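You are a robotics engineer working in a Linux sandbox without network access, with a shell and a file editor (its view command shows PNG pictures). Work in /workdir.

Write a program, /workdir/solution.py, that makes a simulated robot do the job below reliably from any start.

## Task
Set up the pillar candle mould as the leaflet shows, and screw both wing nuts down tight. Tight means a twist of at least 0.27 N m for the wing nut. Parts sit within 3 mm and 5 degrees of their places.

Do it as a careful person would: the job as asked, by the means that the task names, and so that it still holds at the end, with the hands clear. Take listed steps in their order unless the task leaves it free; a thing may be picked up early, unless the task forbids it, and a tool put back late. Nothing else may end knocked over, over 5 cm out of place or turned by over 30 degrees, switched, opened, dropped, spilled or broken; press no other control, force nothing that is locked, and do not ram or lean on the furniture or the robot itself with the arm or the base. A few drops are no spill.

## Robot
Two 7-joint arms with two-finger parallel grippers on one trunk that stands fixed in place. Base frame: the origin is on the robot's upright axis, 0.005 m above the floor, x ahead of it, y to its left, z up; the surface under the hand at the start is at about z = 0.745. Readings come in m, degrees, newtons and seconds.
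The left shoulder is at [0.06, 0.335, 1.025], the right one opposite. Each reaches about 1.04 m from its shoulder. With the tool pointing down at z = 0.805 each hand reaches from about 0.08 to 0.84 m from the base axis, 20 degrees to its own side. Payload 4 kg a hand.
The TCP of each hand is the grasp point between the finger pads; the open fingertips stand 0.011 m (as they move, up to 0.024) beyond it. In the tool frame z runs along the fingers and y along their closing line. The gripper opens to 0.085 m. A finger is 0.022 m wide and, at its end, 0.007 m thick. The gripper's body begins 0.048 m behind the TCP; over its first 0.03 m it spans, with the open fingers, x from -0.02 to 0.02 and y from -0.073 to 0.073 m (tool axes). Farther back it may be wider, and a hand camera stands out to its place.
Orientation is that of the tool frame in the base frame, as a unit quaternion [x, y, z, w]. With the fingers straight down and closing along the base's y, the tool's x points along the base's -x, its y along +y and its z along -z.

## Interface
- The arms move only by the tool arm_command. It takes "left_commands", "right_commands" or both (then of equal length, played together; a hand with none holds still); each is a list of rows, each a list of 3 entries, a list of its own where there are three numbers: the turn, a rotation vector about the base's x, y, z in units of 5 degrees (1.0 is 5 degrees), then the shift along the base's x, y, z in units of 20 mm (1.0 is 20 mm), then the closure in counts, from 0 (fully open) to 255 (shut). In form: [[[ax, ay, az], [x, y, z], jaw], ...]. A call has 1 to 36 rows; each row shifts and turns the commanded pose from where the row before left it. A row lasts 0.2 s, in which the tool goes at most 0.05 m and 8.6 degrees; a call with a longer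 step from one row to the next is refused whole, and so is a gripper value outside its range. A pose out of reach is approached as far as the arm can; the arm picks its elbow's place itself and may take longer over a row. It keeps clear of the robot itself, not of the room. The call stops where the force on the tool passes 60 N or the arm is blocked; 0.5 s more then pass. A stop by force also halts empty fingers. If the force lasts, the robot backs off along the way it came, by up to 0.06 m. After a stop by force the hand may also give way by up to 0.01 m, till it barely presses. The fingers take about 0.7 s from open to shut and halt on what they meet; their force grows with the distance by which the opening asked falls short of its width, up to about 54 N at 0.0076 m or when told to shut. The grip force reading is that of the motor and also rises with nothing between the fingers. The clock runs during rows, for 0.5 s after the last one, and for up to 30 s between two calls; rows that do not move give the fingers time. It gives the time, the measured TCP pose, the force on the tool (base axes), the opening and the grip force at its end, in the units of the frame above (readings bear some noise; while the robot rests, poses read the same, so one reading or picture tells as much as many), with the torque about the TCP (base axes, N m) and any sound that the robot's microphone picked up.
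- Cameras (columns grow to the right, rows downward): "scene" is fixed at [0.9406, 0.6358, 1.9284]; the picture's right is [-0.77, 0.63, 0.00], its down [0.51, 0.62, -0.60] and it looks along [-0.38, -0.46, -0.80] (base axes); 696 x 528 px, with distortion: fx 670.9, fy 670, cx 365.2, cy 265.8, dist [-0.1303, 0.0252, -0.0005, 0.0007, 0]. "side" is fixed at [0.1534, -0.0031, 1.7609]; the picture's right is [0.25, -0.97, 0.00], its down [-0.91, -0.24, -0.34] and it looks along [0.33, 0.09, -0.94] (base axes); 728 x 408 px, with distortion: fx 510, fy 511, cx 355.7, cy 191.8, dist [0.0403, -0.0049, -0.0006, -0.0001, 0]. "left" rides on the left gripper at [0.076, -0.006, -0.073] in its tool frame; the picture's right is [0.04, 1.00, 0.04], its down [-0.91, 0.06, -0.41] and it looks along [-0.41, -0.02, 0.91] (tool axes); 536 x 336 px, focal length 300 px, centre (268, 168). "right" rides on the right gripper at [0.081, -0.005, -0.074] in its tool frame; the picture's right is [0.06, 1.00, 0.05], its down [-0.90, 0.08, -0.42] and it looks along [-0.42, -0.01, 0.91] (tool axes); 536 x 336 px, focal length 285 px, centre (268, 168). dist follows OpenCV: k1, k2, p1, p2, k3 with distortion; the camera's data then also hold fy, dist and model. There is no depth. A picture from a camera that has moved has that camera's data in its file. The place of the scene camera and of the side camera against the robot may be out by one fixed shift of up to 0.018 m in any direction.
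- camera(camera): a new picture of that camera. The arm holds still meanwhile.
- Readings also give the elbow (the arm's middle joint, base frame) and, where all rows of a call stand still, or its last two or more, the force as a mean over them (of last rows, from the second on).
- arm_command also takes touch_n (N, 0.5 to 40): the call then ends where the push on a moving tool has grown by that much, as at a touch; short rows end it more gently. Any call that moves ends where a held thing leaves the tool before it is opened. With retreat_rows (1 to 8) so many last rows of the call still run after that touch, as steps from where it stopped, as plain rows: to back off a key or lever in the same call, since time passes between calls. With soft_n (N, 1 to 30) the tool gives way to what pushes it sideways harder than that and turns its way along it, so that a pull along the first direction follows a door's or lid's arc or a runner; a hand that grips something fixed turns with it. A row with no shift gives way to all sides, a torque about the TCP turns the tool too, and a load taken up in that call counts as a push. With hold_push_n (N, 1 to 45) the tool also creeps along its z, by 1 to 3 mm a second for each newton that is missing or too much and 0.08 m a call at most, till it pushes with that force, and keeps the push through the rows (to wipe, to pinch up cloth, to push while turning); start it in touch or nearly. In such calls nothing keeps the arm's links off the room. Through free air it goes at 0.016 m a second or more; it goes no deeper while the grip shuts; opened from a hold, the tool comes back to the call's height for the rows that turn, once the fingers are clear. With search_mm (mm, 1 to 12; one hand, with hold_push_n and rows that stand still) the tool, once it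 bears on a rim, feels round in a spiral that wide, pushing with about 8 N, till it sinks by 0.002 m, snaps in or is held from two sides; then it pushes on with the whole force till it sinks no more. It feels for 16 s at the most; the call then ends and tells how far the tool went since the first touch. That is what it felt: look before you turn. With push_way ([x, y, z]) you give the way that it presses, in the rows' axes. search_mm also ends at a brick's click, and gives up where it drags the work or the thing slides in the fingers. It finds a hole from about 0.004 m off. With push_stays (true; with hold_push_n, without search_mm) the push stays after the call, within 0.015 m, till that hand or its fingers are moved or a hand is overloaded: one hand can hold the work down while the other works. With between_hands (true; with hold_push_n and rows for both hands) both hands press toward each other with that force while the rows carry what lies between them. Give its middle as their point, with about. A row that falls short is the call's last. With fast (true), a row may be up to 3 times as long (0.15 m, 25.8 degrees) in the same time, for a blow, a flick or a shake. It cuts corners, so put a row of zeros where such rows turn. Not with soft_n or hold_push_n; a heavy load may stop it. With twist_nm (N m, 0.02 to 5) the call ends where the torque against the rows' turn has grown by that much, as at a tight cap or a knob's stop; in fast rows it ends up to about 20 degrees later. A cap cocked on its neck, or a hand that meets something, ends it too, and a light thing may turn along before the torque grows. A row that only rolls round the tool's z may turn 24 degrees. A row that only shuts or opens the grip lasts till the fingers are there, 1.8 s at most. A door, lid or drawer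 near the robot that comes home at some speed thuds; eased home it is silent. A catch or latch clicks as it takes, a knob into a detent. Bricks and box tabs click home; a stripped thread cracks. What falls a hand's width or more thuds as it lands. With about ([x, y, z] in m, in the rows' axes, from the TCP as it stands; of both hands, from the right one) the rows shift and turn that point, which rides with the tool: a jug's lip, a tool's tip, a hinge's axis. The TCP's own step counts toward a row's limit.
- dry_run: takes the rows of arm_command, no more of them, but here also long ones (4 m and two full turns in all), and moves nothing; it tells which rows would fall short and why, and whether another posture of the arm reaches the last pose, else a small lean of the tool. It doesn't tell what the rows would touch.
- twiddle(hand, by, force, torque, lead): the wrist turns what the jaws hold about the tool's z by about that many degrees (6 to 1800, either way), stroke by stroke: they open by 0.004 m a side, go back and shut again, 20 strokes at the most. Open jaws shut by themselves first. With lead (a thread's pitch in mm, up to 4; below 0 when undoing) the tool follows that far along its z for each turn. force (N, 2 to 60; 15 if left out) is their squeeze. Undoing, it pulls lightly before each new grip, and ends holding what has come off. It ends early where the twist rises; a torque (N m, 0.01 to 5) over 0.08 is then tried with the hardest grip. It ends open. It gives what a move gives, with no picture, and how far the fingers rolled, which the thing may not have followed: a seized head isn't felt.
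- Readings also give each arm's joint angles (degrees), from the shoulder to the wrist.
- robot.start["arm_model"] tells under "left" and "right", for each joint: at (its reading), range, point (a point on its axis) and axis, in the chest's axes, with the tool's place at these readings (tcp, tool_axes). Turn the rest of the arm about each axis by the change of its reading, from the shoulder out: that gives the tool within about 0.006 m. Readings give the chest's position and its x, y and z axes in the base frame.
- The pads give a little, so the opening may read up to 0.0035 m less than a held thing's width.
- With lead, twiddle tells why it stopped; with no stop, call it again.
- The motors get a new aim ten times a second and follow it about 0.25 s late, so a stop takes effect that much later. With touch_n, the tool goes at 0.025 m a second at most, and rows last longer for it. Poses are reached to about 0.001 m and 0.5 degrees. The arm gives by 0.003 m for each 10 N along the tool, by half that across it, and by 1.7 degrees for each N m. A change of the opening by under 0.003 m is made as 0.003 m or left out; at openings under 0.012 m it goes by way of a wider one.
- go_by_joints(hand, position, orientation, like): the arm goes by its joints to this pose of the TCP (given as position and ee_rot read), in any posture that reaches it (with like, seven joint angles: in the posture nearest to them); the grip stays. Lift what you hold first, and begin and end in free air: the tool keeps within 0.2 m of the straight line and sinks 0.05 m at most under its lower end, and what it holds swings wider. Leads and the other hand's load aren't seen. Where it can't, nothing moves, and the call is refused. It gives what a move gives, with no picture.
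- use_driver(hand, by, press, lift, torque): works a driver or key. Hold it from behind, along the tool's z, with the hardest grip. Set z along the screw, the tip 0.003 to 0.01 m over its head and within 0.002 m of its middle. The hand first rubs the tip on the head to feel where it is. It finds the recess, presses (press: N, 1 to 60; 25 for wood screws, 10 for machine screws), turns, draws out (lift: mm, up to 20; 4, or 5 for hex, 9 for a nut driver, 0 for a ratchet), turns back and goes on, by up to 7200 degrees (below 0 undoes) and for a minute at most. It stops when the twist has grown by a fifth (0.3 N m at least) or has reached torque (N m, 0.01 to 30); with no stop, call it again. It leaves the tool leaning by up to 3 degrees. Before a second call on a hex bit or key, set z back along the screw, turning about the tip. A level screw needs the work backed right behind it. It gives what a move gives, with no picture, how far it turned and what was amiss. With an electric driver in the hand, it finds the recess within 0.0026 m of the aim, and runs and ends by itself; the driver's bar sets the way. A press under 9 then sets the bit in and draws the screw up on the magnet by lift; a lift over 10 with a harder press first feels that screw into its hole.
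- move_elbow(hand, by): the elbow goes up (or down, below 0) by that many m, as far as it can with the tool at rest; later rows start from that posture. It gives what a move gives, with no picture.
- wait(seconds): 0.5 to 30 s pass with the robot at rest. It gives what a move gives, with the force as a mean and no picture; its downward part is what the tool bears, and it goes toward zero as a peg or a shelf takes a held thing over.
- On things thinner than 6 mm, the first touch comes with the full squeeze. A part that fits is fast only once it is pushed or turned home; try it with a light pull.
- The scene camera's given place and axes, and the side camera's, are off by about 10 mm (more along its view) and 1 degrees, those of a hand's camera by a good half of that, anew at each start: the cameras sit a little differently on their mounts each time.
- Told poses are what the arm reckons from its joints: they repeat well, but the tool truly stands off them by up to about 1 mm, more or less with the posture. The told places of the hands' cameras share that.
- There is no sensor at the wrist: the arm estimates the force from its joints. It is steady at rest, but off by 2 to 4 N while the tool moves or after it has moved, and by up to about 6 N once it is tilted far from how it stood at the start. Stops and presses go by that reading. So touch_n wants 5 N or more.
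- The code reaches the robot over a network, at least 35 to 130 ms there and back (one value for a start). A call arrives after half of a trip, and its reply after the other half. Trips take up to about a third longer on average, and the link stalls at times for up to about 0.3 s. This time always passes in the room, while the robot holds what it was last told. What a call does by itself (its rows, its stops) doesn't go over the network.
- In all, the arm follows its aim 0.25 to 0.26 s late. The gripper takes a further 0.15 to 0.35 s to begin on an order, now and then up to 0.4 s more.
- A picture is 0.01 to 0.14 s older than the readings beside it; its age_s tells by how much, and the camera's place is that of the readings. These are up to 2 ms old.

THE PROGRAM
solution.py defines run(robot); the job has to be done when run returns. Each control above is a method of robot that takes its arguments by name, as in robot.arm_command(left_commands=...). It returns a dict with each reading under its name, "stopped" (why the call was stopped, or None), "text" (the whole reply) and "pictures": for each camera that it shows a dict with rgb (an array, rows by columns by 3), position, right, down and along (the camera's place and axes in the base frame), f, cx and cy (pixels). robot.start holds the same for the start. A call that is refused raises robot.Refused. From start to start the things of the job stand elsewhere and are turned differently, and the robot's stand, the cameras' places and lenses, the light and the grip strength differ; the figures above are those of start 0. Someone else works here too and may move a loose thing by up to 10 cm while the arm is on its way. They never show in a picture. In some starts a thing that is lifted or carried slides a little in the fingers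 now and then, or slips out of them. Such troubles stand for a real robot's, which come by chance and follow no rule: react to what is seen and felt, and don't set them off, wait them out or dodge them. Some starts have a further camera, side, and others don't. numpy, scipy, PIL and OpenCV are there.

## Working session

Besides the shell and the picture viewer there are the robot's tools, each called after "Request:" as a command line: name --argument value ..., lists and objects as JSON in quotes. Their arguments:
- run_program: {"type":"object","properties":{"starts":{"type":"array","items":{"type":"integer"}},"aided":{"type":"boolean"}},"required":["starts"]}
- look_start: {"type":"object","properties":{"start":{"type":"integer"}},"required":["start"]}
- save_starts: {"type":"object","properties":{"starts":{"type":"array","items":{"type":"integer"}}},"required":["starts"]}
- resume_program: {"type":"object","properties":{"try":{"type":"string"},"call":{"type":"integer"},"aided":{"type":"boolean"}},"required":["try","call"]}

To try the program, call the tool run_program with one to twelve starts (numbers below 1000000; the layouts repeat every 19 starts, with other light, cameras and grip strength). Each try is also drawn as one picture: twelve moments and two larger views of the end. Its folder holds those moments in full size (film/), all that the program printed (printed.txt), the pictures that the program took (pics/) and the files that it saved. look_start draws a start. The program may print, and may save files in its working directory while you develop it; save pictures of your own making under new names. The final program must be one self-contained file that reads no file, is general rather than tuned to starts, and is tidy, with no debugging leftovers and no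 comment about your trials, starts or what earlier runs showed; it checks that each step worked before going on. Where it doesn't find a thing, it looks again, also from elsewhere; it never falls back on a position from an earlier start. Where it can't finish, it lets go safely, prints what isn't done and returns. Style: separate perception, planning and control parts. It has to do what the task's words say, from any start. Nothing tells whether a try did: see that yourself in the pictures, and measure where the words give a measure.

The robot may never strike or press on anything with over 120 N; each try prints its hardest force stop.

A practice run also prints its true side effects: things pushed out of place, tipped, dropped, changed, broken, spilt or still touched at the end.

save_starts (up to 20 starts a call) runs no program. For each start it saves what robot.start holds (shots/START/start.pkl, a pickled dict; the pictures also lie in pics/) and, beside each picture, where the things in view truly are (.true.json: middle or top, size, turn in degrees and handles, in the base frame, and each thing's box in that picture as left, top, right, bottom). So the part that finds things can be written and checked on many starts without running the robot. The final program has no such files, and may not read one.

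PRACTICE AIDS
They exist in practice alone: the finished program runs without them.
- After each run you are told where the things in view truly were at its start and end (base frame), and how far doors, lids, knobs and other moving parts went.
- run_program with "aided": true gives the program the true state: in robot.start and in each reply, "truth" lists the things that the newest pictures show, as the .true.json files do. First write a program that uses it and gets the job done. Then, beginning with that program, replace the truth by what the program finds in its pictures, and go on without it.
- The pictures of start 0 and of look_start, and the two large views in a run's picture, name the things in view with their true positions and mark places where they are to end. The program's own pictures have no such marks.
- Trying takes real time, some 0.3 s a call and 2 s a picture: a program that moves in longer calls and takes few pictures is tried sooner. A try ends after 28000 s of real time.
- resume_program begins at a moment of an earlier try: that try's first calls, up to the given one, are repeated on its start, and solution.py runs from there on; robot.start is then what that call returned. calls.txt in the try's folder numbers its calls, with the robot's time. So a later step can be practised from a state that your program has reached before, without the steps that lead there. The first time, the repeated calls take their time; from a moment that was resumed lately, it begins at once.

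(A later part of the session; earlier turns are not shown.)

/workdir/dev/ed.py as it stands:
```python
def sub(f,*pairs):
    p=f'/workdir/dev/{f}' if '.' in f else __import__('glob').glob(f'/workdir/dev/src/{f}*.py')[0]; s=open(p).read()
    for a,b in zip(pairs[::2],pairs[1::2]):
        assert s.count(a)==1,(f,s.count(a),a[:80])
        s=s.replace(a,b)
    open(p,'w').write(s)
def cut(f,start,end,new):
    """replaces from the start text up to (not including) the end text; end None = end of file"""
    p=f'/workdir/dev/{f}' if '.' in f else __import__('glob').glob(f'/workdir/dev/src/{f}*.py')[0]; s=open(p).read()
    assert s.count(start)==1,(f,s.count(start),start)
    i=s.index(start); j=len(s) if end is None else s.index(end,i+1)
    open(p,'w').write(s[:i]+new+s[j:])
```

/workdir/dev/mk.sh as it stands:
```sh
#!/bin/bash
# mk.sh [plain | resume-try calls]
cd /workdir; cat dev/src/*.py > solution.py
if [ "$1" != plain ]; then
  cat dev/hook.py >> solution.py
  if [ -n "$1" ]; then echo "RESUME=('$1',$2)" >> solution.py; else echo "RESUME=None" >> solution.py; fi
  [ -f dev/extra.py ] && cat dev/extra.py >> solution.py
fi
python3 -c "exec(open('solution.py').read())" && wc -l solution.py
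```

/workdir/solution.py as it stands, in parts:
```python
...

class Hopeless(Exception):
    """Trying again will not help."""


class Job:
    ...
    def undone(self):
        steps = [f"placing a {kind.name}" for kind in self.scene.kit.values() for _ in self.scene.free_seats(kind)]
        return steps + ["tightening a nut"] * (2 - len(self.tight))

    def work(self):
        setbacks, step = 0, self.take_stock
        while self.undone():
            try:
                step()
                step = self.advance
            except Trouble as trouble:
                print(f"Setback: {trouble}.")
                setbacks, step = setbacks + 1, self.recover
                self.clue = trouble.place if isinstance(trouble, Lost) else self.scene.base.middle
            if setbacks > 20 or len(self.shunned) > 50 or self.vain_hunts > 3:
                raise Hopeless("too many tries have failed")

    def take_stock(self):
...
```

```bash
cd /workdir; cat dev/src/d3_*.py dev/src/d4_*.py
```

```text
LEVEL = (0.03, 0.03, 30)


def scan(views, model, poses, reach, step, others=()):
    """Slides the model over the level about each pose; gives the support and place for each, best first."""
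    offsets = lattice(reach, step) @ np.eye(2, 3)
    support, counts = np.zeros((len(poses), len(offsets))), np.full(len(poses), 8)
    for view in views:
        eye, lens, free = view.pose[:3, 3], view.lens, unknown_pixels(view, tuple(others), 0)
        slides = (lens @ offsets.T).astype(np.float32)[..., None]
        for i, pose in enumerate(poses):
            points, tangents = model.shape.sketch_from((eye - pose[:3, 3]) @ pose[:3, :3])
            rays, leads = lens @ (apply(pose, points) - eye).T, lens @ pose[:3, :3] @ tangents.T
            pixels = rays[:2] / np.maximum(rays[2], MM)
            along = leads[:2] - pixels * leads[2]
            shown = view.frames(pixels.T) & (np.hypot(*along) > 0.3 * view.focal)
            shown[shown] = free[pixels[1, shown].astype(int), pixels[0, shown].astype(int)]
            u, v, depth = rays[:, None, shown].astype(np.float32) + slides
            support[i] += edge_support(view, u / depth, v / depth, np.c_[-along[1], along[0]][shown])
            counts[i] += shown.sum()
    results = [(row.max() / count, shift(offsets[row.argmax()]) @ pose)
               for row, count, pose in zip(support, counts, poses)]
    return sorted(results, key=lambda result: -result[0])


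@lru_cache(maxsize=24)
def unknown_pixels(view, known, margin):
    return ~view.silhouette(known, margin) & ~view.silhouette([view.fingers], 6)


def find_base(views, height):
    """The mould's base, roughly, as the blue patch that its edges fit best."""
    model, found = Body("base", base_shape(), None), []
    for view in views:
        blue = cv2.morphologyEx(seen_as("blue", [view], height).astype(np.uint8), cv2.MORPH_CLOSE, disc(8))
        _, _, sizes, middles = cv2.connectedComponentsWithStats(cv2.morphologyEx(blue, cv2.MORPH_OPEN, disc(15)))
        for middle in middles[1:][sizes[1:, cv2.CC_STAT_AREA] * Plan.STEP ** 2 > 0.008]:
            place = np.r_[Plan.places(middle[::-1]), height]
            poses = [shift(place + (place - view.pose[:3, 3]) * farther) @ turn(Z, yaw)
                     for farther in (0, 0.06) for yaw in range(0, 180, 4)]
            base = model.at(scan([view], model, poses, 0.036, 0.003)[0][1], 50, LEVEL)
            fit([(view, base)], [base.belief], reaches=(5, 3, 2))
            found.append((agreement([view], base), base))
    merit, base = max(found, key=lambda pair: pair[0], default=(0, None))
    return base if merit > 0.45 else None


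def calibrate(views, base, pads=False):
    """Fits the cameras' mounts and the base's pose and size to all views; gives the factor of the size."""
    views = [view for view in views if len(view.outline(base)[0]) > 100]
    free = [base.belief, *{view.mount: None for view in views}]
    sightings = [(view, base) for view in views]
    growth = fit(sightings, free, reaches=(40, 20, 10, 6, 4), sized=base)
    sightings += [(view, view.fingers) for view in views if pads]
    return growth * fit(sightings, free + [view.stance for view in views], reaches=(7, 5, 3, 2, 2), sized=base)


def find_fixture(views, model, poses, reach, step, others):
    """A thing that stands level within reach of one of the poses, and how well the pictures bear it out."""
    body = model.at(scan(views, model, poses, reach, step, others)[0][1], (50, 50, 0.5), LEVEL)
    fit([(view, body) for view in views], [body.belief], others, reaches=(6, 4, 3, 2))
    return body, agreement(views, body, others)


def find_leaflet(views, base):
    poses = [shift(base.pose[:3, 3] + [ahead, aside, 0]) @ turn(Z, yaw)
             for ahead in (0.14, 0.26) for aside in (-0.12, 0, 0.12) for yaw in np.arange(-15, 15.1, 1.5)]
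    return find_fixture(views, Body("leaflet", leaflet_shape(), None), poses, 0.061, 0.004, [base])


def find_sticks(views, board, others):
    sides, found = np.ptp(board.shape.bounds, axis=0)[:2] / MM, []
    for quarter in range(4):
        model = Body("sticks", sticks_shape(*np.roll(sides, quarter)), None)
        found.append(find_fixture(views, model, [board.pose @ turn(Z, 90 * quarter)], 6.1 * MM, MM, others))
    return max(found, key=lambda result: result[1])


def plain_pixels(view, area, leeway):
    """The pixels whose colour is like most of those in the area."""
    colours = tints(view)[area][::5]
    if len(colours) < 30:
        return area
    usual = abs(colours - np.median(colours, axis=0)) < [0.08, 0.08, 0.3]
    colours = colours[usual.all(axis=1)] if usual.all(axis=1).sum() > 10 else colours
    off = tints(view) - colours.mean(axis=0)
    return (off @ np.linalg.inv(np.cov(colours.T) + np.diag(leeway) ** 2) * off).sum(axis=2) < 16


@lru_cache(maxsize=12)
def oddities(view, table):
    """The pixels over the table that have neither its colour nor that of a board in their place."""
    clear = ~view.silhouette([view.fingers], 6)
    odd = clear & table.seen_in(view)
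    bare = odd & ~view.silhouette(table.boards, 4)
    odd &= ~plain_pixels(view, bare & materials(view)["table"], (0.01, 0.01, 0.07))
    for board in table.boards:
        whole = view.silhouette([board], 4)
        inner = cv2.erode(whole.astype(np.uint8), disc(12)) > 0
        odd &= ~(whole & plain_pixels(view, inner & clear, (0.012, 0.012, 0.06)))
    return cv2.morphologyEx(odd.astype(np.uint8), cv2.MORPH_OPEN, disc(1)) > 0


def unexplained(views, table, above, known):
    """The cells of the plan over which, so far above the table, most views show something unknown."""
    odd, seen = np.zeros(Plan.SIZE), np.zeros(Plan.SIZE)
    for view in views:
        unknown = unknown_pixels(view, tuple(known), 3)
        flat = Plan.laid_flat(view, oddities(view, table) & unknown, table.height + above).astype(np.uint8)
        near = cv2.dilate(cv2.morphologyEx(flat, cv2.MORPH_OPEN, disc(2)), disc((6 * MM + above / 2) / Plan.STEP)) > 0
        odd += near
        seen += near | Plan.laid_flat(view, unknown, table.height + above)
    return odd > 0.55 * seen


def overlap(views, body, table, others):
    """How well the body's silhouette matches what is odd at and about it, from 0 to 1."""
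    both = either = 0
    for view in views:
        free = unknown_pixels(view, tuple(other for other in others if other is not body), 3)
        margin = min(30, 0.015 * view.focal / view.project(body.middle)[1])
        own, odd = view.silhouette([body]) & free, oddities(view, table) & view.silhouette([body], margin) & free
        both, either = both + (own & odd).sum(), either + (own | odd).sum()
    return both / (either + 20)


def unhidden(views, body, others):
    """The share of the body's edges that the other bodies leave in sight."""
    shown, whole = (sum(len(view.outline(body, hiding)[0]) for view in views) for hiding in (others, ()))
    return shown / (whole + 10)


def plausible(views, body, table, others):
    """Whether the body rests on something and is neither mostly hidden, sunk into anything nor a known part."""
    solids = [table.slab, *table.boards, *others]
    return (unhidden(views, body, others) > 0.35 and touches(body.shape, body.pose, solids, 6 * MM)
            and not touches(body.shape, body.pose, solids, -5 * MM)
            and all(np.linalg.norm(body.middle - other.middle) > 6 * MM for other in others if other.kind == body.kind))


def merit(views, body, table, others):
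    """How surely the body is there, from 0 to 1."""
    evidence = 0.7 * agreement(views, body, others) + 0.3 * overlap(views, body, table, others)
    return evidence if plausible(views, body, table, others) else evidence / 2


def search(kind, lie, views, table, others, region, ledges=()):
    """Candidates for a part that lies this way with its heart over the region of the plan, as (merit, body).

    With ledges, which are heights, it is sought on the mould's base rather than on the table or a board.
    """
    tile, model, heart, rough = 0.04, kind.body(None), apply(kind.resting(lie), kind.shape.heart), []
    rest, above = shift(-heart * [1, 1, 0]) @ kind.resting(lie), heart[2] + BOARD * MM / 2
    known = [body for body in others if not (ledges and body.kind == "base")]
    places = Plan.places(np.argwhere(region & unexplained(views, table, above, known)))
    radius = np.linalg.norm(apply(rest, kind.shape.skin)[:, :2], axis=1).max()
    period = min([apart(same, np.eye(4))[1] for same in kind.symmetries[1:]
                  if tilt_of(rest @ same @ inverse(rest)) < 1], default=360)
    for place in np.unique(np.round(places / tile), axis=0) * tile:
        middle = np.r_[place, table.height + above]
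        near = sorted((view for view in views if view.shows(middle + ring(tile / 2, 0, 4), [view.fingers]).all()),
                      key=lambda view: np.linalg.norm(view.pose[:3, 3] - middle))[:2]
        grounds = ledges or {table.ground(middle + corner) for corner in ring(tile * 0.7, 0, 8)}
        for ground in grounds if near else ():
            poses = [shift([*place, ground]) @ turn(Z, yaw) @ rest
                     for yaw in np.arange(0, period, np.degrees(6 * MM / radius))]
            rough += scan(near, model, poses, tile / 2 + MM, 2.5 * MM, known)[:1]
    found = []
    for _, pose in sorted(rough, key=lambda result: -result[0])[:12]:
        body = kind.body(pose, (20, 20, 3), 15)
        fit([(view, body) for view in views], [body.belief], others, reaches=(5, 3, 2, 2))
        found.append((merit(views, body, table, others), body))
    return found


TABLE_HEIGHT, TALLEST = 0.745, 0.145
GROUNDS = ("table", "board")
SURE = 0.6
FROM_AFAR = (14, 7, 4, 3, 2, 2)


def refit(views, body, others, reaches=FROM_AFAR):
    fit([(view, body) for view in views], [body.belief], others, reaches)
    return body


class Scene:
    """What is known of the table and the things on it. Mounted parts, by kind and seat, ride with the base."""

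    def __init__(self, survey, base):
        self.survey, self.base = survey, base
        self.scale, self.loose, self.sticks, self.doubted = 1.0, [], [], []
        self.mounted, self.on_base = {}, {}
        self.measure([])

    def measure(self, close_ups):
        """Calibrates the cameras on the base and then finds the furniture."""
        self.scale *= calibrate(self.survey + close_ups, self.base)
        if close_ups:
            self.scale *= calibrate(self.survey + close_ups, self.base, pads=True)
        self.kit, self.table = make_kit(self.scale), Table(self.survey, self.base.pose[2, 3])
        self.leaflet = find_leaflet(self.survey, self.base)[0]

    def mould(self):
        return [self.base, *self.mounted.values()]

    def things(self, but=None):
        things = [*self.mould(), self.leaflet, *self.sticks, *self.loose]
        return [body for body in things if body is not but]

    def obstacles(self, but=None, headroom=0.0):
        """All that a hand must keep clear of. The table's left end, with a shelf beyond it, counts as a wall."""
        return [barrier("table", (-1, 2), (-2, 2), (0, self.table.height + headroom)), *self.table.boards,
                barrier("wall", (-1, 2), (self.table.left_end + 0.03, 2), (0, 3)), *self.things(but)]

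    def free_seats(self, kind):
        return [seat for seat in range(len(kind.seats)) if (kind.name, seat) not in self.mounted]

    def next_kind(self):
        return next(kind for kind in self.kit.values() if self.free_seats(kind))

    def loose_of(self, kind):
        return [part for part in self.loose if part.kind == kind.name]

    def missing(self, kind):
        return len(self.free_seats(kind)) > len(self.loose_of(kind))

    def doubt(self, part):
        """Forgets a loose part; what shows in its place counts for less from now on."""
        self.loose.remove(part)
        self.doubted.append(part.middle)

    def _rated(self, kind, pose, views, others, reaches=(7, 5, 3, 2, 2)):
        body = refit(views, kind.body(pose, 15, 15), others, reaches)
        return merit(views, body, self.table, others), body

    def _candidates(self, kind, views, others, region):
        """Lists of rated bodies: lying in each of the usual ways, then fallen onto a free seat or the base."""
        for lie in kind.lies:
            yield search(kind, lie, views, self.table, others, region)
        for seat in (self.base.pose @ kind.seats[seat] for seat in self.free_seats(kind)):
            if Plan.at(region, seat[:3, 3]):
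                yield [self._rated(kind, seat @ shift(share * kind.entry) @ turn(Z, yaw), views, others)
                       for share in (0, 0.4, 0.8) for yaw in range(0, 180 if kind.screwed else 1, 20)]
        by_the_base = region & ndimage.binary_dilation(Plan.footprint([self.base]), iterations=10)
        ledges = [self.table.height + height * MM for height in (3, 12, 20)]
        for lie in kind.lies if by_the_base.any() else ():
            yield search(kind, lie, views, self.table, others, by_the_base, ledges)

    def _best(self, kind, views, others, region, enough, doubted=()):
        found = []
        for candidates in self._candidates(kind, views, others, region):
            found += [(value - sum(0.1 for place in doubted if np.linalg.norm(place - body.middle) < 0.03), body)
                      for value, body in candidates]
            found.sort(key=lambda result: -result[0])
            if found and found[0][0] > enough:
                break
        return found

    def take_stock(self, views, region, least):
        """Adds the missing parts that the views show over this region of the plan with at least this merit."""
        region = region & self.table.top & ~Plan.footprint([self.leaflet])
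        for kind in map(self.kit.get, ("band", "bar", "half", "pin", "nut")):
            if kind.screwed and self.table.wood and not self.sticks:
                self.sticks = [find_sticks(self.survey, self.table.wood, self.things())[0]]
            while self.missing(kind):
                found = self._best(kind, views, self.things(), region, SURE, self.doubted)
                if not found or found[0][0] < least:
                    break
                self.loose.append(kind.body(kind.levelled(found[0][1].pose)))

    def relocate(self, part, views):
        """The loose part as close views show it at or near its place, with its merit."""
        kind, others, radius = self.kit[part.kind], self.things(part), part.shape.radius
        for board in self.table.boards + self.sticks:
            board.belief.renew(board.pose, (2, 2, 0.1), (0.02, 0.02, 0.4))
            refit(views, board, self.things())
        found = [self._rated(kind, part.pose, views, others, FROM_AFAR)]
        if found[0][0] < SURE + 0.1:
            region = Plan.around(apply(part.pose, part.shape.heart), 0.7 * radius)
            near = self._best(kind, views, others, region, SURE + 0.1)
            found += [result for result in near if np.linalg.norm(result[1].middle - part.middle) < radius]
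            pose = max(found, key=lambda result: result[0])[1].pose
            for axis, way in itertools.product((X, Y, Z), (-4 * MM, 4 * MM)):
                lever = np.linalg.norm(np.cross(kind.shape.skin - kind.shape.middle, axis), axis=1).max()
                rocked = pose @ about(kind.shape.middle, turn(axis, np.degrees(way / lever)))
                found.append(self._rated(kind, rocked, views, others))
        best, body = max(found, key=lambda result: result[0])
        return best, kind.body(kind.levelled(body.pose))

    def confirm(self, part, view, earlier):
        """Corrects the part's pose by a view from just over it; tells whether it is still in its place."""
        kind, others = self.kit[part.kind], self.things(part)
        body = refit([view], kind.body(part.pose, (3, 3, 0.5), 1), others)
        if (np.linalg.norm(body.middle - part.middle) > 4 * MM
                or agreement([view], body, others) < 0.5 * agreement(earlier, part, others)):
            return False
        fit([(each, body) for each in (view, *earlier)], [body.belief, *(each.stance for each in earlier)], others,
            reaches=(4, 3, 2, 2))
        twist = twist_of(inverse(part.pose) @ body.pose)
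        part.belief.pose = part.pose @ nudge(twist * [1, 1, 1, 0, 0, 1]) if tilt_of(part.pose) < 0.1 else body.pose
        return True

    def follow_mould(self, views, held=()):
        """Follows the mould, which is loose on the table; tells whether the views show it."""
        belief, others = self.base.belief, [*self.things(), *held]
        last = shift(Z * (self.table.height - belief.pose[2, 3])) @ belief.pose

        def starts():
            yield last
            turned = [last @ turn(Z, yaw) for yaw in range(-60, 61, 3)]
            yield from (pose for _, pose in scan(views, self.base, turned, 0.12, 3 * MM, held)[:3])

        for pose in starts():
            belief.renew(pose, (8, 8, 0.4), (0.03, 0.03, 5))
            fit(list(itertools.product(views, self.mould())), [belief], others, reaches=(8, 6, 4, 3, 2, 2))
            if agreement(views, self.base, others) > 0.35:
                return True
        belief.pose = last
        return False

    def follow_load(self, view, load):
        """The held part as the view shows it, for it may have slid or swung between the pads."""
        def rated(pose, place, angle):
            body = refit([view], load.at(pose, place, angle, held=True), self.things())
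            return agreement([view], body, self.things()), body

        kept = rated(load.pose, (0.4, 0.3, 1.5), (0.5, 1, 1))
        moved = max((rated(shift(Z * slide * MM) @ turn(Y, swung) @ load.pose, (10, 0.3, 10), (0.5, 10, 1))
                     for slide in (0, -8, 8, 18) for swung in (0, -12, 12)), key=lambda result: result[0])
        best, body = moved if moved[0] > kept[0] + 0.06 else kept
        return body if best > 0.25 else load

    def follow_nut(self, view, seat, expected):
        """The pose of the nut on a stud, which is expected at about this height and yaw."""
        kind, stud = self.kit["nut"], self.base.pose @ self.kit["nut"].seats[seat]
        height = np.clip(expected[2, 3], self.bar_top(), stud[2, 3] + 3 * MM)
        pose = pose_of((swing(expected[:3, 2], Z) @ expected)[:3, :3], [*stud[:2, 3], height])
        others = self.things(self.mounted["nut", seat])
        best = 0.3, pose
        for yaw in sorted(range(-90, 90, 15), key=abs):
            nut = kind.body(pose @ turn(Z, yaw), (0.4, 0.4, 1), (0.1, 0.1, 10))
            refit([view], nut, others, (7, 4, 3, 2, 2))
            best = max(best, (agreement([view], nut, others), nut.pose), key=lambda result: result[0])
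            if best[0] > SURE:
                break
        return best[1]

    def bar_top(self):
        return self.base.pose[2, 3] + BAR_TOP * self.scale * MM

    def mount(self, kind, seat, pose):
        """Notes that a part stands upright in a seat, at this pose."""
        local = inverse(self.base.pose) @ pose
        local = self.on_base[kind.name, seat] = about(apply(local, kind.shape.middle), swing(local[:3, 2], Z)) @ local
        self.mounted[kind.name, seat] = Body(kind.name, kind.shape.moved(local), self.base.belief)

    def check_seat(self, part, views):
        """Counts the part as mounted if the views show it properly in a free seat, and tells whether they do."""
        kind, others = self.kit[part.kind], self.things(part)
        body = max((refit(views, kind.body(part.pose, 4, 3), others, FROM_AFAR[skip:]) for skip in range(3)),
                   key=lambda fitted: agreement(views, fitted, others))
        for seat, same in itertools.product(self.free_seats(kind), kind.symmetries):
            pose = kind.levelled(body.pose) @ same
            if kind.sits(inverse(self.base.pose @ kind.seats[seat]) @ pose) and agreement(views, body, others) > 0.48:
                self.loose.remove(part)
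                self.mount(kind, seat, pose)
                self.review(views)
                return True
        return False

    def review(self, views):
        """Until a nut holds them, counts mounted parts as loose again if they ought to show in their seats but don't."""
        if not any(self.kit[name].screwed for name, _ in self.mounted):
            for part in list(self.mounted.values()):
                shown = unhidden(views, part, self.things())
                if shown > 0.12 and agreement(views, part, self.things()) < min(0.45, 0.8 * shown):
                    self.loosen(part)

    def loosen(self, part):
        """The part as a loose one, which it counts as from now on."""
        for key in [key for key, body in self.mounted.items() if body is part]:
            del self.mounted[key]
            part = self.kit[part.kind].body(self.base.pose @ self.on_base[key])
            self.loose.insert(0, part)
        return part

    def premature(self):
        """The parts that are on the mould before their turn, in the order of the leaflet."""
        names = list(self.kit)
        return [part for name in names[names.index(self.next_kind().name) + 1:] for part in self.things()
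                if part.kind == name and np.linalg.norm((part.middle - self.base.middle)[:2]) < 0.04]
```

```bash
cd /workdir; cat dev/src/e_*.py dev/src/f1_*.py dev/src/f2_*.py
```

```text
# ======================================================================
# Planning: postures, ways, views and grasps
# ======================================================================

class Kinematics:
    """Closed-form kinematics of one arm, with the elbow up."""

    TWISTS = np.arange(-105.0, 106.0, 15.0)

    def __init__(self, model, chest):
        points = np.array(model["point"] + [model["tcp"]])
        axes = unit(np.array(model["axis"]))
        tool = np.array(model["tool_axes"]).T
        for i, at in enumerate(model["at"]):
            back = turn(axes[i], -at)[:3, :3]
            points[i + 1:] = (points[i + 1:] - points[i]) @ back.T + points[i]
            axes[i + 1:] = axes[i + 1:] @ back.T
            tool = back @ tool
        self.signs = np.sign(axes.sum(axis=1))
        self.tool = np.round(tool)
        self.shoulder = np.r_[points[0, :2], points[1, 2]] + chest
        self.outward = np.sign(self.shoulder[1])
        self.offsets = points[2, 1] - points[0, 1], points[5, 1] - points[2, 1]
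        self.upper, self.fore, self.hand = np.diff(points[[1, 3, 5, 7], 2])
        self.limits = np.array(model["range"]) + [3, -3]
        self.limits[3, 0], self.limits[6] = 8, (-155, 155)
        self.elbow_room = 0.055

    def forward(self, joints):
        a = np.asarray(joints) * self.signs
        return (shift(self.shoulder) @ turn(Z, a[0]) @ turn(Y, a[1]) @ shift(Y * self.offsets[0]) @ turn(Z, a[2])
                @ shift(Y * self.offsets[1] + Z * self.upper) @ turn(Y, a[3]) @ shift(Z * self.fore)
                @ turn(Z, a[4]) @ turn(Y, a[5]) @ turn(Z, a[6]) @ pose_of(self.tool, Z * self.hand))

    def roll_of(self, tool):
        """How far a tool that points down is turned clockwise from the middle of its range."""
        out = (tool[:3, 3] - self.shoulder) * [1, 1, 0]
        return np.degrees(np.arctan2(-out @ tool[:3, 1], out @ tool[:3, 0]))

    def postures(self, tools):
        """Joints and discomfort (infinite out of reach) for each tool pose and each twist of the upper arm."""
        tools = np.asarray(tools)
        a, b = self.offsets
        wrist = (tools[:, :3, 3] - tools[:, :3, 2] * self.hand - self.shoulder)[:, None]
        t3 = np.broadcast_to(np.radians(self.TWISTS) * self.signs[2], (len(tools), len(self.TWISTS)))
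        s3, c3 = np.sin(t3), np.cos(t3)
        rest = (wrist ** 2).sum(-1) - a * a - b * b - self.upper ** 2 - self.fore ** 2 - 2 * a * b * c3
        cos_part, sin_part = 2 * self.upper * self.fore, 2 * a * self.fore * s3
        with np.errstate(invalid="ignore"):
            t4 = np.arctan2(sin_part, cos_part) + np.arccos(rest / np.hypot(cos_part, sin_part))
            out = self.fore * np.sin(t4)
            vx, vy, vz = out * c3 - b * s3, a + out * s3 + b * c3, self.upper + self.fore * np.cos(t4)
            t2 = np.arccos(wrist[..., 2] / np.hypot(vx, vz)) - np.arctan2(vx, vz)
            t1 = np.arctan2(wrist[..., 1], wrist[..., 0]) - np.arctan2(vy, vx * np.cos(t2) + vz * np.sin(t2))
            upper = self._turns(2, t1) @ self._turns(1, t2) @ self._turns(2, t3)
            m = np.swapaxes(upper @ self._turns(1, t4), -1, -2) @ (tools[:, None, :3, :3] @ self.tool.T)
            flip = np.where(abs(np.arctan2(m[..., 1, 2], m[..., 0, 2])) > 2, -1, 1)
            t5 = np.arctan2(flip * m[..., 1, 2], flip * m[..., 0, 2])
            t6 = flip * np.arccos(np.clip(m[..., 2, 2], -1, 1))
            t7 = np.arctan2(flip * m[..., 2, 1], -flip * m[..., 2, 0])
            joints = np.degrees(np.stack([t1, t2, t3, t4, t5, t6, t7], -1)) * self.signs
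            return joints, self._discomfort(joints, upper[..., 2] * self.upper, wrist)

    def _discomfort(self, joints, elbow, wrist):
        margins = np.minimum(joints - self.limits[:, 0], self.limits[:, 1] - joints)
        side = unit(np.cross(Z, wrist))
        swivel = np.degrees(np.arctan2((elbow * side).sum(-1), (elbow * np.cross(unit(wrist), side)).sum(-1)))
        discomfort = (((swivel * self.outward - 10) / 45) ** 2 + (joints[..., 6] / 200) ** 2
                      + 2 * (np.clip(1 - margins / 20, 0, 1) ** 2).sum(-1))
        elbow_out = elbow[..., 1] * self.outward
        from_parked_hand = np.hypot(wrist[..., 0] - 0.19, wrist[..., 1] + 2 * self.shoulder[1])
        possible = ((margins.min(-1) > 0) & (elbow_out < self.elbow_room) & (elbow[..., 2] > 0)
                    & (from_parked_hand > 0.19)
                    & (wrist[..., 0] > 0.05) & (abs(swivel) < 70) & (abs(joints[..., 0]) < 110))
        return np.where(possible, discomfort, np.inf)

    @staticmethod
    def _turns(axis, angles):
        i, j = (axis + 1) % 3, (axis + 2) % 3
        m = np.zeros(angles.shape + (3, 3))
        m[..., axis, axis] = 1
        m[..., i, i] = m[..., j, j] = np.cos(angles)
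        m[..., j, i] = np.sin(angles)
        m[..., i, j] = -m[..., j, i]
        return m

    def solve(self, tools, near=None, stride=120.0):
        """The best posture for each tool pose and its cost, which counts the joints' way from near."""
        joints, cost = self.postures(tools)
        if near is not None:
            cost = cost + np.nan_to_num(abs(joints - near)).max(axis=-1) / stride
        best = np.arange(len(joints)), cost.argmin(axis=1)
        return joints[best], cost[best]


DOWN = turn(Y, 180)


def hand_is_clear(tool, width, bodies, margin, load=None):
    return not (touches(fingers(width), tool, bodies, margin) or touches(PALM, tool, bodies, margin + 3 * MM)
                or (load and touches(load.shape, tool @ load.pose, bodies, margin)))


def between(start, end, share):
    """A pose on the straight way from start to end."""
    return start @ nudge(twist_of(inverse(start) @ end) * share)


def line_is_clear(start, end, width, bodies, margin, load=None):
    count = int(apart(start, end)[0] / 0.015) + 1
    return all(hand_is_clear(between(start, end, (i + 1) / count), width, bodies, margin, load) for i in range(count))


def within_reach(kinematics, tool):
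    """The pose, leant toward the shoulder as little as the arm needs to reach it; None if no lean will do."""
    axis = unit(np.cross(tool[:3, 3] - kinematics.shoulder, Z))
    leant = [about(tool[:3, 3], turn(axis, angle)) @ tool for angle in (0, 2, 5, 9, 15, 24)]
    reached = np.isfinite(kinematics.solve(leant)[1])
    return leant[reached.argmax()] if reached.any() else None


@dataclass
class Route:
    """Straight up to first, through the postures of the way to last, and straight down to the goal."""
    first: np.ndarray
    way: np.ndarray
    last: np.ndarray
    goal: np.ndarray


def find_route(arm, goal, bodies, before=None):
    """The lowest clear route to the goal, from where the arm is or from the end of the route before; or None."""
    kinematics, goal = arm.kinematics, within_reach(arm.kinematics, goal)
    if goal is None:
        return None
    start, joints = (before.goal, before.way[-1]) if before else (arm.aim, arm.joints)
    posture = kinematics.solve([goal], joints)[0][0]
    for level in np.arange(min(start[2, 3], goal[2, 3]), 1.25, 0.02):
        first, last = (pose if pose[2, 3] >= level else within_reach(kinematics, at_height(pose, level))
                       for pose in (start, goal))
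        if first is None or last is None:
            break
        begin = joints if first is start else kinematics.solve([first], joints, stride=5)[0][0]
        end = posture if last is goal else kinematics.solve([last], posture, stride=5)[0][0]
        way = np.linspace(begin, end, int(abs(end - begin).max() / 2.5) + 3)
        if all(hand_is_clear(kinematics.forward(step), arm.width, bodies, 12 * MM, arm.load) for step in way):
            if last is goal or line_is_clear(goal, last, arm.width, bodies, 0.5 * MM, arm.load):
                return Route(first, way, last, goal)
    return None


def find_routes(arm, goal, bodies, table):
    """Routes that lead to the goal one after the other. A load is kept low and away from the table's edge."""
    def exposure(routes):
        tools = [arm.aim, *(arm.kinematics.forward(step) for route in routes for step in route.way), goal]
        places = np.array([apply(tool, arm.load.middle) for tool in tools])
        harm = places[:, 2] - places[[0, -1], 2].min() + 0.03
        harm *= np.interp(Plan.at(table.from_edge, places), (0, 0.04, 0.1), (10, 3, 1))
        return np.linalg.norm(np.diff(places, axis=0), axis=1) @ (harm[1:] + harm[:-1]) * (9 + len(routes))

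    def by_way_of(poses):
        routes = []
        for pose in [*poses, goal]:
            routes.append(find_route(arm, pose, bodies, *routes[-1:]))
            if not routes[-1]:
                return None
            if pose is not goal:
                routes[-1].goal = routes[-1].last
        return routes

    direct = by_way_of([])
    if not direct or not arm.load:
        return direct
    detours = [[shift(Z * 0.02) @ between(arm.aim, goal, i / count) for i in range(1, count)] for count in (2, 4)]
    back = (arm.aim - goal)[:3, 3] * [1, 1, 0]
    if np.linalg.norm(back) > 0.16:
        detours += [[shift(0.14 * apply(turn(Z, angle), unit(back))) @ at_height(goal, arm.aim[2, 3])]
                    for angle in range(-80, 81, 20)]
    return min(filter(None, [direct, *map(by_way_of, detours)]), key=exposure)


@lru_cache(maxsize=None)
def viewing_attitudes():
    leans = [np.eye(4)] + [turn(heading(way), lean) for lean in (20, 40) for way in range(0, 360, 45)]
    return np.array([lean @ turn(Z, roll) @ DOWN for lean in leans for roll in range(0, 360, 30)])


def viewpoints(arm, target, distance, slant, bodies, earlier=(), asides=(-0.4, 0, 0.4), marks=None):
    """Clear tool poses, best first, from which the camera sees the target at about this distance and slant.

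    They differ from the earlier views. The asides tell how far off the picture's middle the target may
    lie, and the marks are points that should not be hidden.
    """
    mount, tools, costs = arm.mount.pose, [], []
    for aside, stretch in itertools.product(asides, (1, 1.3, 1.7)):
        tool = viewing_attitudes().copy()
        ray = tool[:, :3, :3] @ mount[:3, :3] @ unit(np.array([aside, -0.1, 1]))
        tool[:, :3, 3] = target - ray * distance * stretch - tool[:, :3, :3] @ mount[:3, 3]
        cost = ((np.degrees(np.arccos(-ray[:, 2])) - slant) / 15) ** 2 + 5 * (stretch - 1) + abs(aside) / 4
        for view in earlier:
            parallax = np.degrees(np.arccos(np.clip(ray @ unit(target - view.pose[:3, 3]), -1, 1)))
            cost += 8 * np.clip(1 - parallax / 50, 0, 1) ** 2
        tools.append(tool)
        costs.append(cost)
    tools, costs = np.concatenate(tools), np.concatenate(costs)
    costs += arm.kinematics.solve(tools, arm.joints, stride=60)[1]
    marks = target[None] if marks is None else marks
    queue = sorted((cost, False, i) for i, cost in enumerate(costs) if np.isfinite(cost))
    while queue:
        cost, checked, i = heapq.heappop(queue)
        if checked:
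            yield tools[i]
        elif hand_is_clear(tools[i], arm.width, bodies, 16 * MM, arm.load):
            eye, hidden = (tools[i] @ mount)[:3, 3], np.zeros(len(marks), bool)
            for body in bodies:
                local = inverse(body.pose)
                if body.shape.distance(apply(local, marks), MM) > -MM / 2:
                    hidden |= body.shape.hides(apply(local, eye), apply(local, marks), -2 * MM)
            heapq.heappush(queue, (cost + 8 * hidden.mean(), True, i))


GAP = 5 * MM


@dataclass
class Grasp:
    """The tool's pose in the part's frame, the part's width there and how far back the fingers are clear of it."""
    tool: np.ndarray
    width: float
    standoff: float
    rough: bool

    @property
    def opening(self):
        return self.width + 2 * GAP

    def fits(self, width):
        """Whether fingers that have halted at this width hold the part."""
        return width > 2 * MM and (self.rough or abs(width - self.width) < 3.5 * MM)


class Grasps:
    """All grasps of one kind of part, as arrays. Those with the same attitude differ only by a few millimetres."""

    def __init__(self, kind, holds, rough=False):
        mm, rows = kind.scale * MM, []
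        for attitude, (hold, side, angle) in enumerate(itertools.product(holds, (1, -1), np.arange(0, 360, 7.5))):
            frame = shift(np.array(hold.point) * mm) @ turn(hold.closing, angle) @ swing(Y, side * hold.closing)
            tip = fingertip(hold.width * mm)
            for rank, depth in enumerate(hold.depths):
                for offset in (0, *hold.offsets, *np.negative(hold.offsets)):
                    rows.append((frame @ shift([offset * MM, 0, depth * mm - tip]), hold.width * mm,
                                 hold.cost + rank + abs(offset) / 8, attitude))
        self.kind, self.rough = kind, rough
        self.tools, self.widths, self.costs, self.attitudes = map(np.array, zip(*rows))

    def __getitem__(self, index):
        tool, width = self.tools[index], self.widths[index]
        nearest = apply(inverse(tool), self.kind.shape.skin)[:, 2].min()
        return Grasp(tool, width, min(fingertip(width) - nearest + 12 * MM, 0.06), self.rough)

    def above(self, pose, level):
        """Which grasps of the part at this pose keep the hand over the level."""
        up, height = np.split(pose[2] @ self.tools, [3], axis=1)
        tips = (height[:, 0] + up[:, 2] * fingertip(self.widths) - abs(up[:, 0]) * 11 * MM
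                - abs(up[:, 1]) * self.widths / 2)
        palm = (height + up @ np.vstack(PALM.corners).T).min(axis=1)
        return (tips > level - 0.5 * MM) & (palm > level + 5 * MM)


def pinches(kind, pose):
    """Rough holds all round the part as it lies, which serve to take it out of a tight place."""
    skin = kind.shape.skin / (kind.scale * MM)
    centre = skin.mean(axis=0)
    depth = -((skin - centre) @ pose[2, :3]).min()
    for way in range(0, 180, 9):
        closing = heading(way) @ pose[:3, :3]
        across, length = (skin - centre) @ closing, np.ptp(skin @ np.cross(pose[2, :3], closing))
        width = np.ptp(across)
        if width < 65:
            yield Hold(centre + closing * (across.min() + width / 2), closing, width, (depth - 1.5, depth / 2, 0),
                       (4, 8, *np.arange(20, length / 4, 12)), width * length / 1500)


class Stop:
    """A pose in which a part is picked up or let go, with the cost of each grasp there for each arm.

    Let go, the part comes to rest at the stop called then, or in the seat with the given number.
    """

    def __init__(self, grasps, pose, arms, bodies, seat=None, toll=0.0, most_lean=80):
        self.grasps, self.pose, self.bodies, self.seat, self.toll = grasps, pose, bodies, seat, toll
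        self.then, self.checked, kind = self, set(), grasps.kind
        lean = np.degrees(np.arccos(np.clip(-grasps.tools[:, :3, 2] @ pose[2, :3], -1, 1)))
        if seat is None:
            fitting = (lean < most_lean) & grasps.above(pose, apply(pose, kind.shape.skin)[:, 2].min())
            costs, lift = (lean / 35) ** 2, 0.03
        else:
            fitting = (lean < 1) & (grasps.costs == 0) if kind.screwed else lean < 25
            costs, lift = (lean / 10) ** 2, kind.entry[2]
        self.costs = np.full((len(arms), len(lean)), np.inf, np.float32)
        if fitting.any():
            _, first, back = np.unique(grasps.attitudes[fitting], return_index=True, return_inverse=True)
            tools = pose @ grasps.tools[fitting][first]
            for row, arm in zip(self.costs, arms):
                comfort = arm.kinematics.solve(np.r_[tools, shift(Z * lift) @ tools])[1].reshape(2, -1).mean(axis=0)
                row[fitting] = (costs + grasps.costs / 2)[fitting] + comfort[back]

    def toll_from(self, source):
        return self.toll + apart(source.pose, self.pose)[1] / 120 * (self.seat is None)

    def check(self, index):
        """Adds what the things around make this grasp cost; tells whether that had been done before."""
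        if index in self.checked:
            return True
        self.checked.add(index)
        grasp, part = self.grasps[index], self.grasps.kind.body(self.pose)
        tool = self.pose @ grasp.tool
        way = [tool @ shift(-Z * back) for back in np.linspace(0, grasp.standoff, 4)]
        grounds = [body for body in self.bodies if body.kind in GROUNDS]
        things = [body for body in self.bodies if body.kind not in GROUNDS]

        def crowded(margin):
            """Only the ground may come nearer than the margin, and only from below."""
            hands = [(fingers(grasp.width), tool)] + [(fingers(grasp.opening), pose) for pose in way]
            raised = shift(Z * (margin + 0.6 * MM))
            return any(touches(shape, pose, things, margin) or touches(shape, raised @ pose, grounds, margin)
                       for shape, pose in hands)

        if any(touches(PALM, pose, self.bodies, 5 * MM) for pose in way[::3]):
            self.costs[:, self.grasps.attitudes == self.grasps.attitudes[index]] += 2
            self.costs[:, index] = np.inf
        elif (crowded(MM) or touches(PALM, tool, [part], 3 * MM)
              or any(touches(fingers(grasp.opening), pose, [part], 2 * MM) for pose in way)):
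            self.costs[:, index] = np.inf
        else:
            self.costs[:, index] += 3 * crowded(2.5 * MM) + crowded(6 * MM) + touches(PALM, tool, things, 0.02)
        return False


@dataclass
class Transfer:
    """One move of a part: by which arm, with which grasp, and to which stop."""
    arm: object
    grasp: Grasp
    target: Stop


def best_transfer(source, target, arms):
    """The cheapest transfer between two stops and its cost, which is infinite if there is none."""
    while True:
        costs = source.costs + target.costs
        arm, index = np.unravel_index(costs.argmin(), costs.shape)
        if np.isinf(costs[arm, index]) or (source.check(index) and target.check(index)):
            return Transfer(arms[arm], source.grasps[index], target), costs[arm, index] + target.toll_from(source)


def first_transfer(source, targets, arms):
    """The first of the cheapest chain of transfers from the source into a seat, by an A* search."""
    def expand(stop, spent, first):
        for target in targets:
            bound = spent + (stop.costs + target.costs).min() + target.toll_from(stop) + rest[target.then]
            heapq.heappush(queue, (bound, next(order), spent, stop, target, first))

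    finish = np.min([target.costs for target in targets if target.seat is not None], axis=0)
    rest = {stop: 0 if stop.seat is not None else min((stop.costs + finish).min(), finish.min() + 15)
            for stop in targets}
    queue, order, reached = [], itertools.count(), set()
    expand(source, 0, None)
    while queue and np.isfinite(queue[0][0]):
        bound, _, spent, stop, target, first = heapq.heappop(queue)
        if target.then in reached:
            continue
        transfer, cost = best_transfer(stop, target, arms)
        if spent + cost + rest[target.then] > bound + 0.01:
            heapq.heappush(queue, (spent + cost + rest[target.then], next(order), spent, stop, target, first))
        elif target.seat is not None:
            return first or transfer
        else:
            reached.add(target.then)
            expand(target.then, spent + cost, first or transfer)
    return None


class Planner:
    """Chooses the next transfer of one part. Tool poses like the shunned ones cost extra."""

    def __init__(self, scene, part, arms, shunned):
        self.scene, self.part, self.arms, self.shunned = scene, part, arms, shunned
        self.kind, self.bodies = scene.kit[part.kind], scene.obstacles(part)

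    def plan(self):
        grasps = Grasps(self.kind, self.kind.holds)
        if self.kind is not self.scene.next_kind():
            return self._set_aside(grasps) or self._pull_clear()
        source, seats = self._stop(grasps, self.part.pose), self._seats(grasps)
        return (first_transfer(source, seats, self.arms)
                or first_transfer(source, seats + self._rests(grasps), self.arms) or self._pull_clear())

    def _stop(self, grasps, pose, **traits):
        stop = Stop(grasps, pose, self.arms, self.bodies, **traits)
        for tool in self.shunned:
            if np.linalg.norm(tool[:3, 3] - pose[:3, 3]) < 2 * self.kind.shape.radius + 0.02:
                off = inverse(tool) @ pose @ grasps.tools - np.eye(4)
                stop.costs += 3 * (abs(off[:, :3]) < [0.15, 0.15, 0.15, 0.012]).all(axis=(1, 2))
        return stop

    def _seats(self, grasps):
        kind = self.kind
        turns = [turn(Z, yaw) for yaw in range(0, 360, 30)] if kind.screwed else kind.symmetries
        return [self._stop(grasps, self.scene.base.pose @ kind.seats[seat] @ same, seat=seat)
                for seat in self.scene.free_seats(kind) for same in turns]

    @cached_property
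    def _spots(self):
        """A few level places with room for the part, near it and around the mould, each with its toll."""
        scene, part, table = self.scene, self.part, self.scene.table
        free = (table.from_edge > 0.04) & ~Plan.footprint(scene.things(part))
        room = sum(ndimage.distance_transform_edt(level & free) for level in (table.raised, table.bare & ~table.raised))
        room = np.minimum(room * Plan.STEP - part.shape.radius, 0.04)
        places = Plan.places(np.argwhere(room > 0.015)[::7])
        spots = np.c_[places, table.ground(places)]
        tolls = 8 + 10 * np.linalg.norm(spots - part.middle, axis=1) - 60 * Plan.at(room, places)
        anchors = [part.middle, *(part.middle + ring(0.1, 0, 3)), *(scene.base.middle + ring(0.18, 0, 6)[1:])]
        chosen = {(40 * np.linalg.norm(places - anchor[:2], axis=1) + tolls).argmin()
                  for anchor in anchors if len(spots)}
        return [(spots[i], tolls[i]) for i in sorted(chosen)]

    def _rests(self, grasps):
        """The stops at which the part may be put down on its way, to be turned over or gripped anew."""
        kind, stops = self.kind, []
        for (spot, toll), yaw, lie in itertools.product(self._spots, range(0, 360, 30), kind.lies[:2]):
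            frame = shift(spot) @ turn(Z, yaw)
            rest = self._stop(grasps, frame @ kind.resting(lie), toll=toll)
            stops.append(rest)
            for share in (0.55, 1) if kind.slack and lie is kind.lies[0] else ():
                tilted = frame @ kind.resting(turn(X, share * kind.slack))
                stops.append(self._stop(grasps, tilted, toll=toll + 1.5 * share ** 2))
                stops[-1].then = rest
        return stops

    def _pull_clear(self):
        return self._set_aside(Grasps(self.kind, pinches(self.kind, self.part.pose), rough=True))

    def _set_aside(self, grasps):
        source, lying = self._stop(grasps, self.part.pose), self.kind.resting(pose_of(self.part.pose[:3, :3]))
        options = [best_transfer(source, self._stop(grasps, shift(spot) @ lying, toll=toll, most_lean=20), self.arms)
                   for spot, toll in self._spots]
        transfer, cost = min(options, key=lambda option: option[1], default=(None, np.inf))
        return transfer if np.isfinite(cost) else None
```

```bash
cd /workdir/dev; cat > /tmp/e.py <<'EOF'
from ed import *
sub('d4','''"""Until a nut holds them, counts mounted parts as loose again if they ought to show in their seats but don't."""''',
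'''"""Until a nut holds them, counts mounted parts as loose again if they should show in their seats but don't."""''')
sub('i_','''        while self.undone():
            try:
''','''        for _ in range(MOST_STEPS):
            try:
''','''            if setbacks > 20 or len(self.shunned) > 50 or self.vain_hunts > 3:
                raise Hopeless("too many tries have failed")
''','''            if not self.undone():
                return
            if setbacks > MOST_SETBACKS or self.vain_hunts > MOST_VAIN_HUNTS:
                break
        raise Hopeless("too many tries have failed")
''','''class Hopeless(Exception):''','''MOST_STEPS, MOST_SETBACKS, MOST_VAIN_HUNTS = 100, 20, 3


class Hopeless(Exception):''')
EOF
PYTHONPATH=. python3 /tmp/e.py; cd ..; dev/mk.sh plain; awk 'length>120{print FILENAME": "FNR": "length}' solution.py; grep -n -i "truth\|pickle\|open(\|import " solution.py; tail -22 solution.py; cp solution.py dev/final_v1.py
```

```text
2356 solution.py
8:import contextlib
9:import copy
10:import heapq
11:import itertools
12:from dataclasses import dataclass
13:from functools import cached_property, lru_cache
15:import cv2
16:import numpy as np
17:from scipy import ndimage
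18:from scipy.spatial import ConvexHull
19:from scipy.spatial.transform import Rotation
        arm = self.crew.active
        if arm.load:
            self.handler.put_back()
        elif arm.opening < WIDE_OPEN - MM:
            self.handler.let_go()
        else:
            self.crew.rise(arm, CLEAR)


def run(robot):
    crew, job = Crew(robot), None
    try:
        job = Job(crew)
        job.work()
    except (Trouble, Hopeless, robot.Refused) as trouble:
        print(f"Giving up: {trouble}.")
    with contextlib.suppress(Trouble, robot.Refused):
        if job:
            job.free_hand()
        crew.use(None)
    undone = job.undone() if job else ["the whole job"]
    print("Not done: " + ", ".join(undone) + "." if undone else "The mould is set up and both wing nuts are tight.")
```

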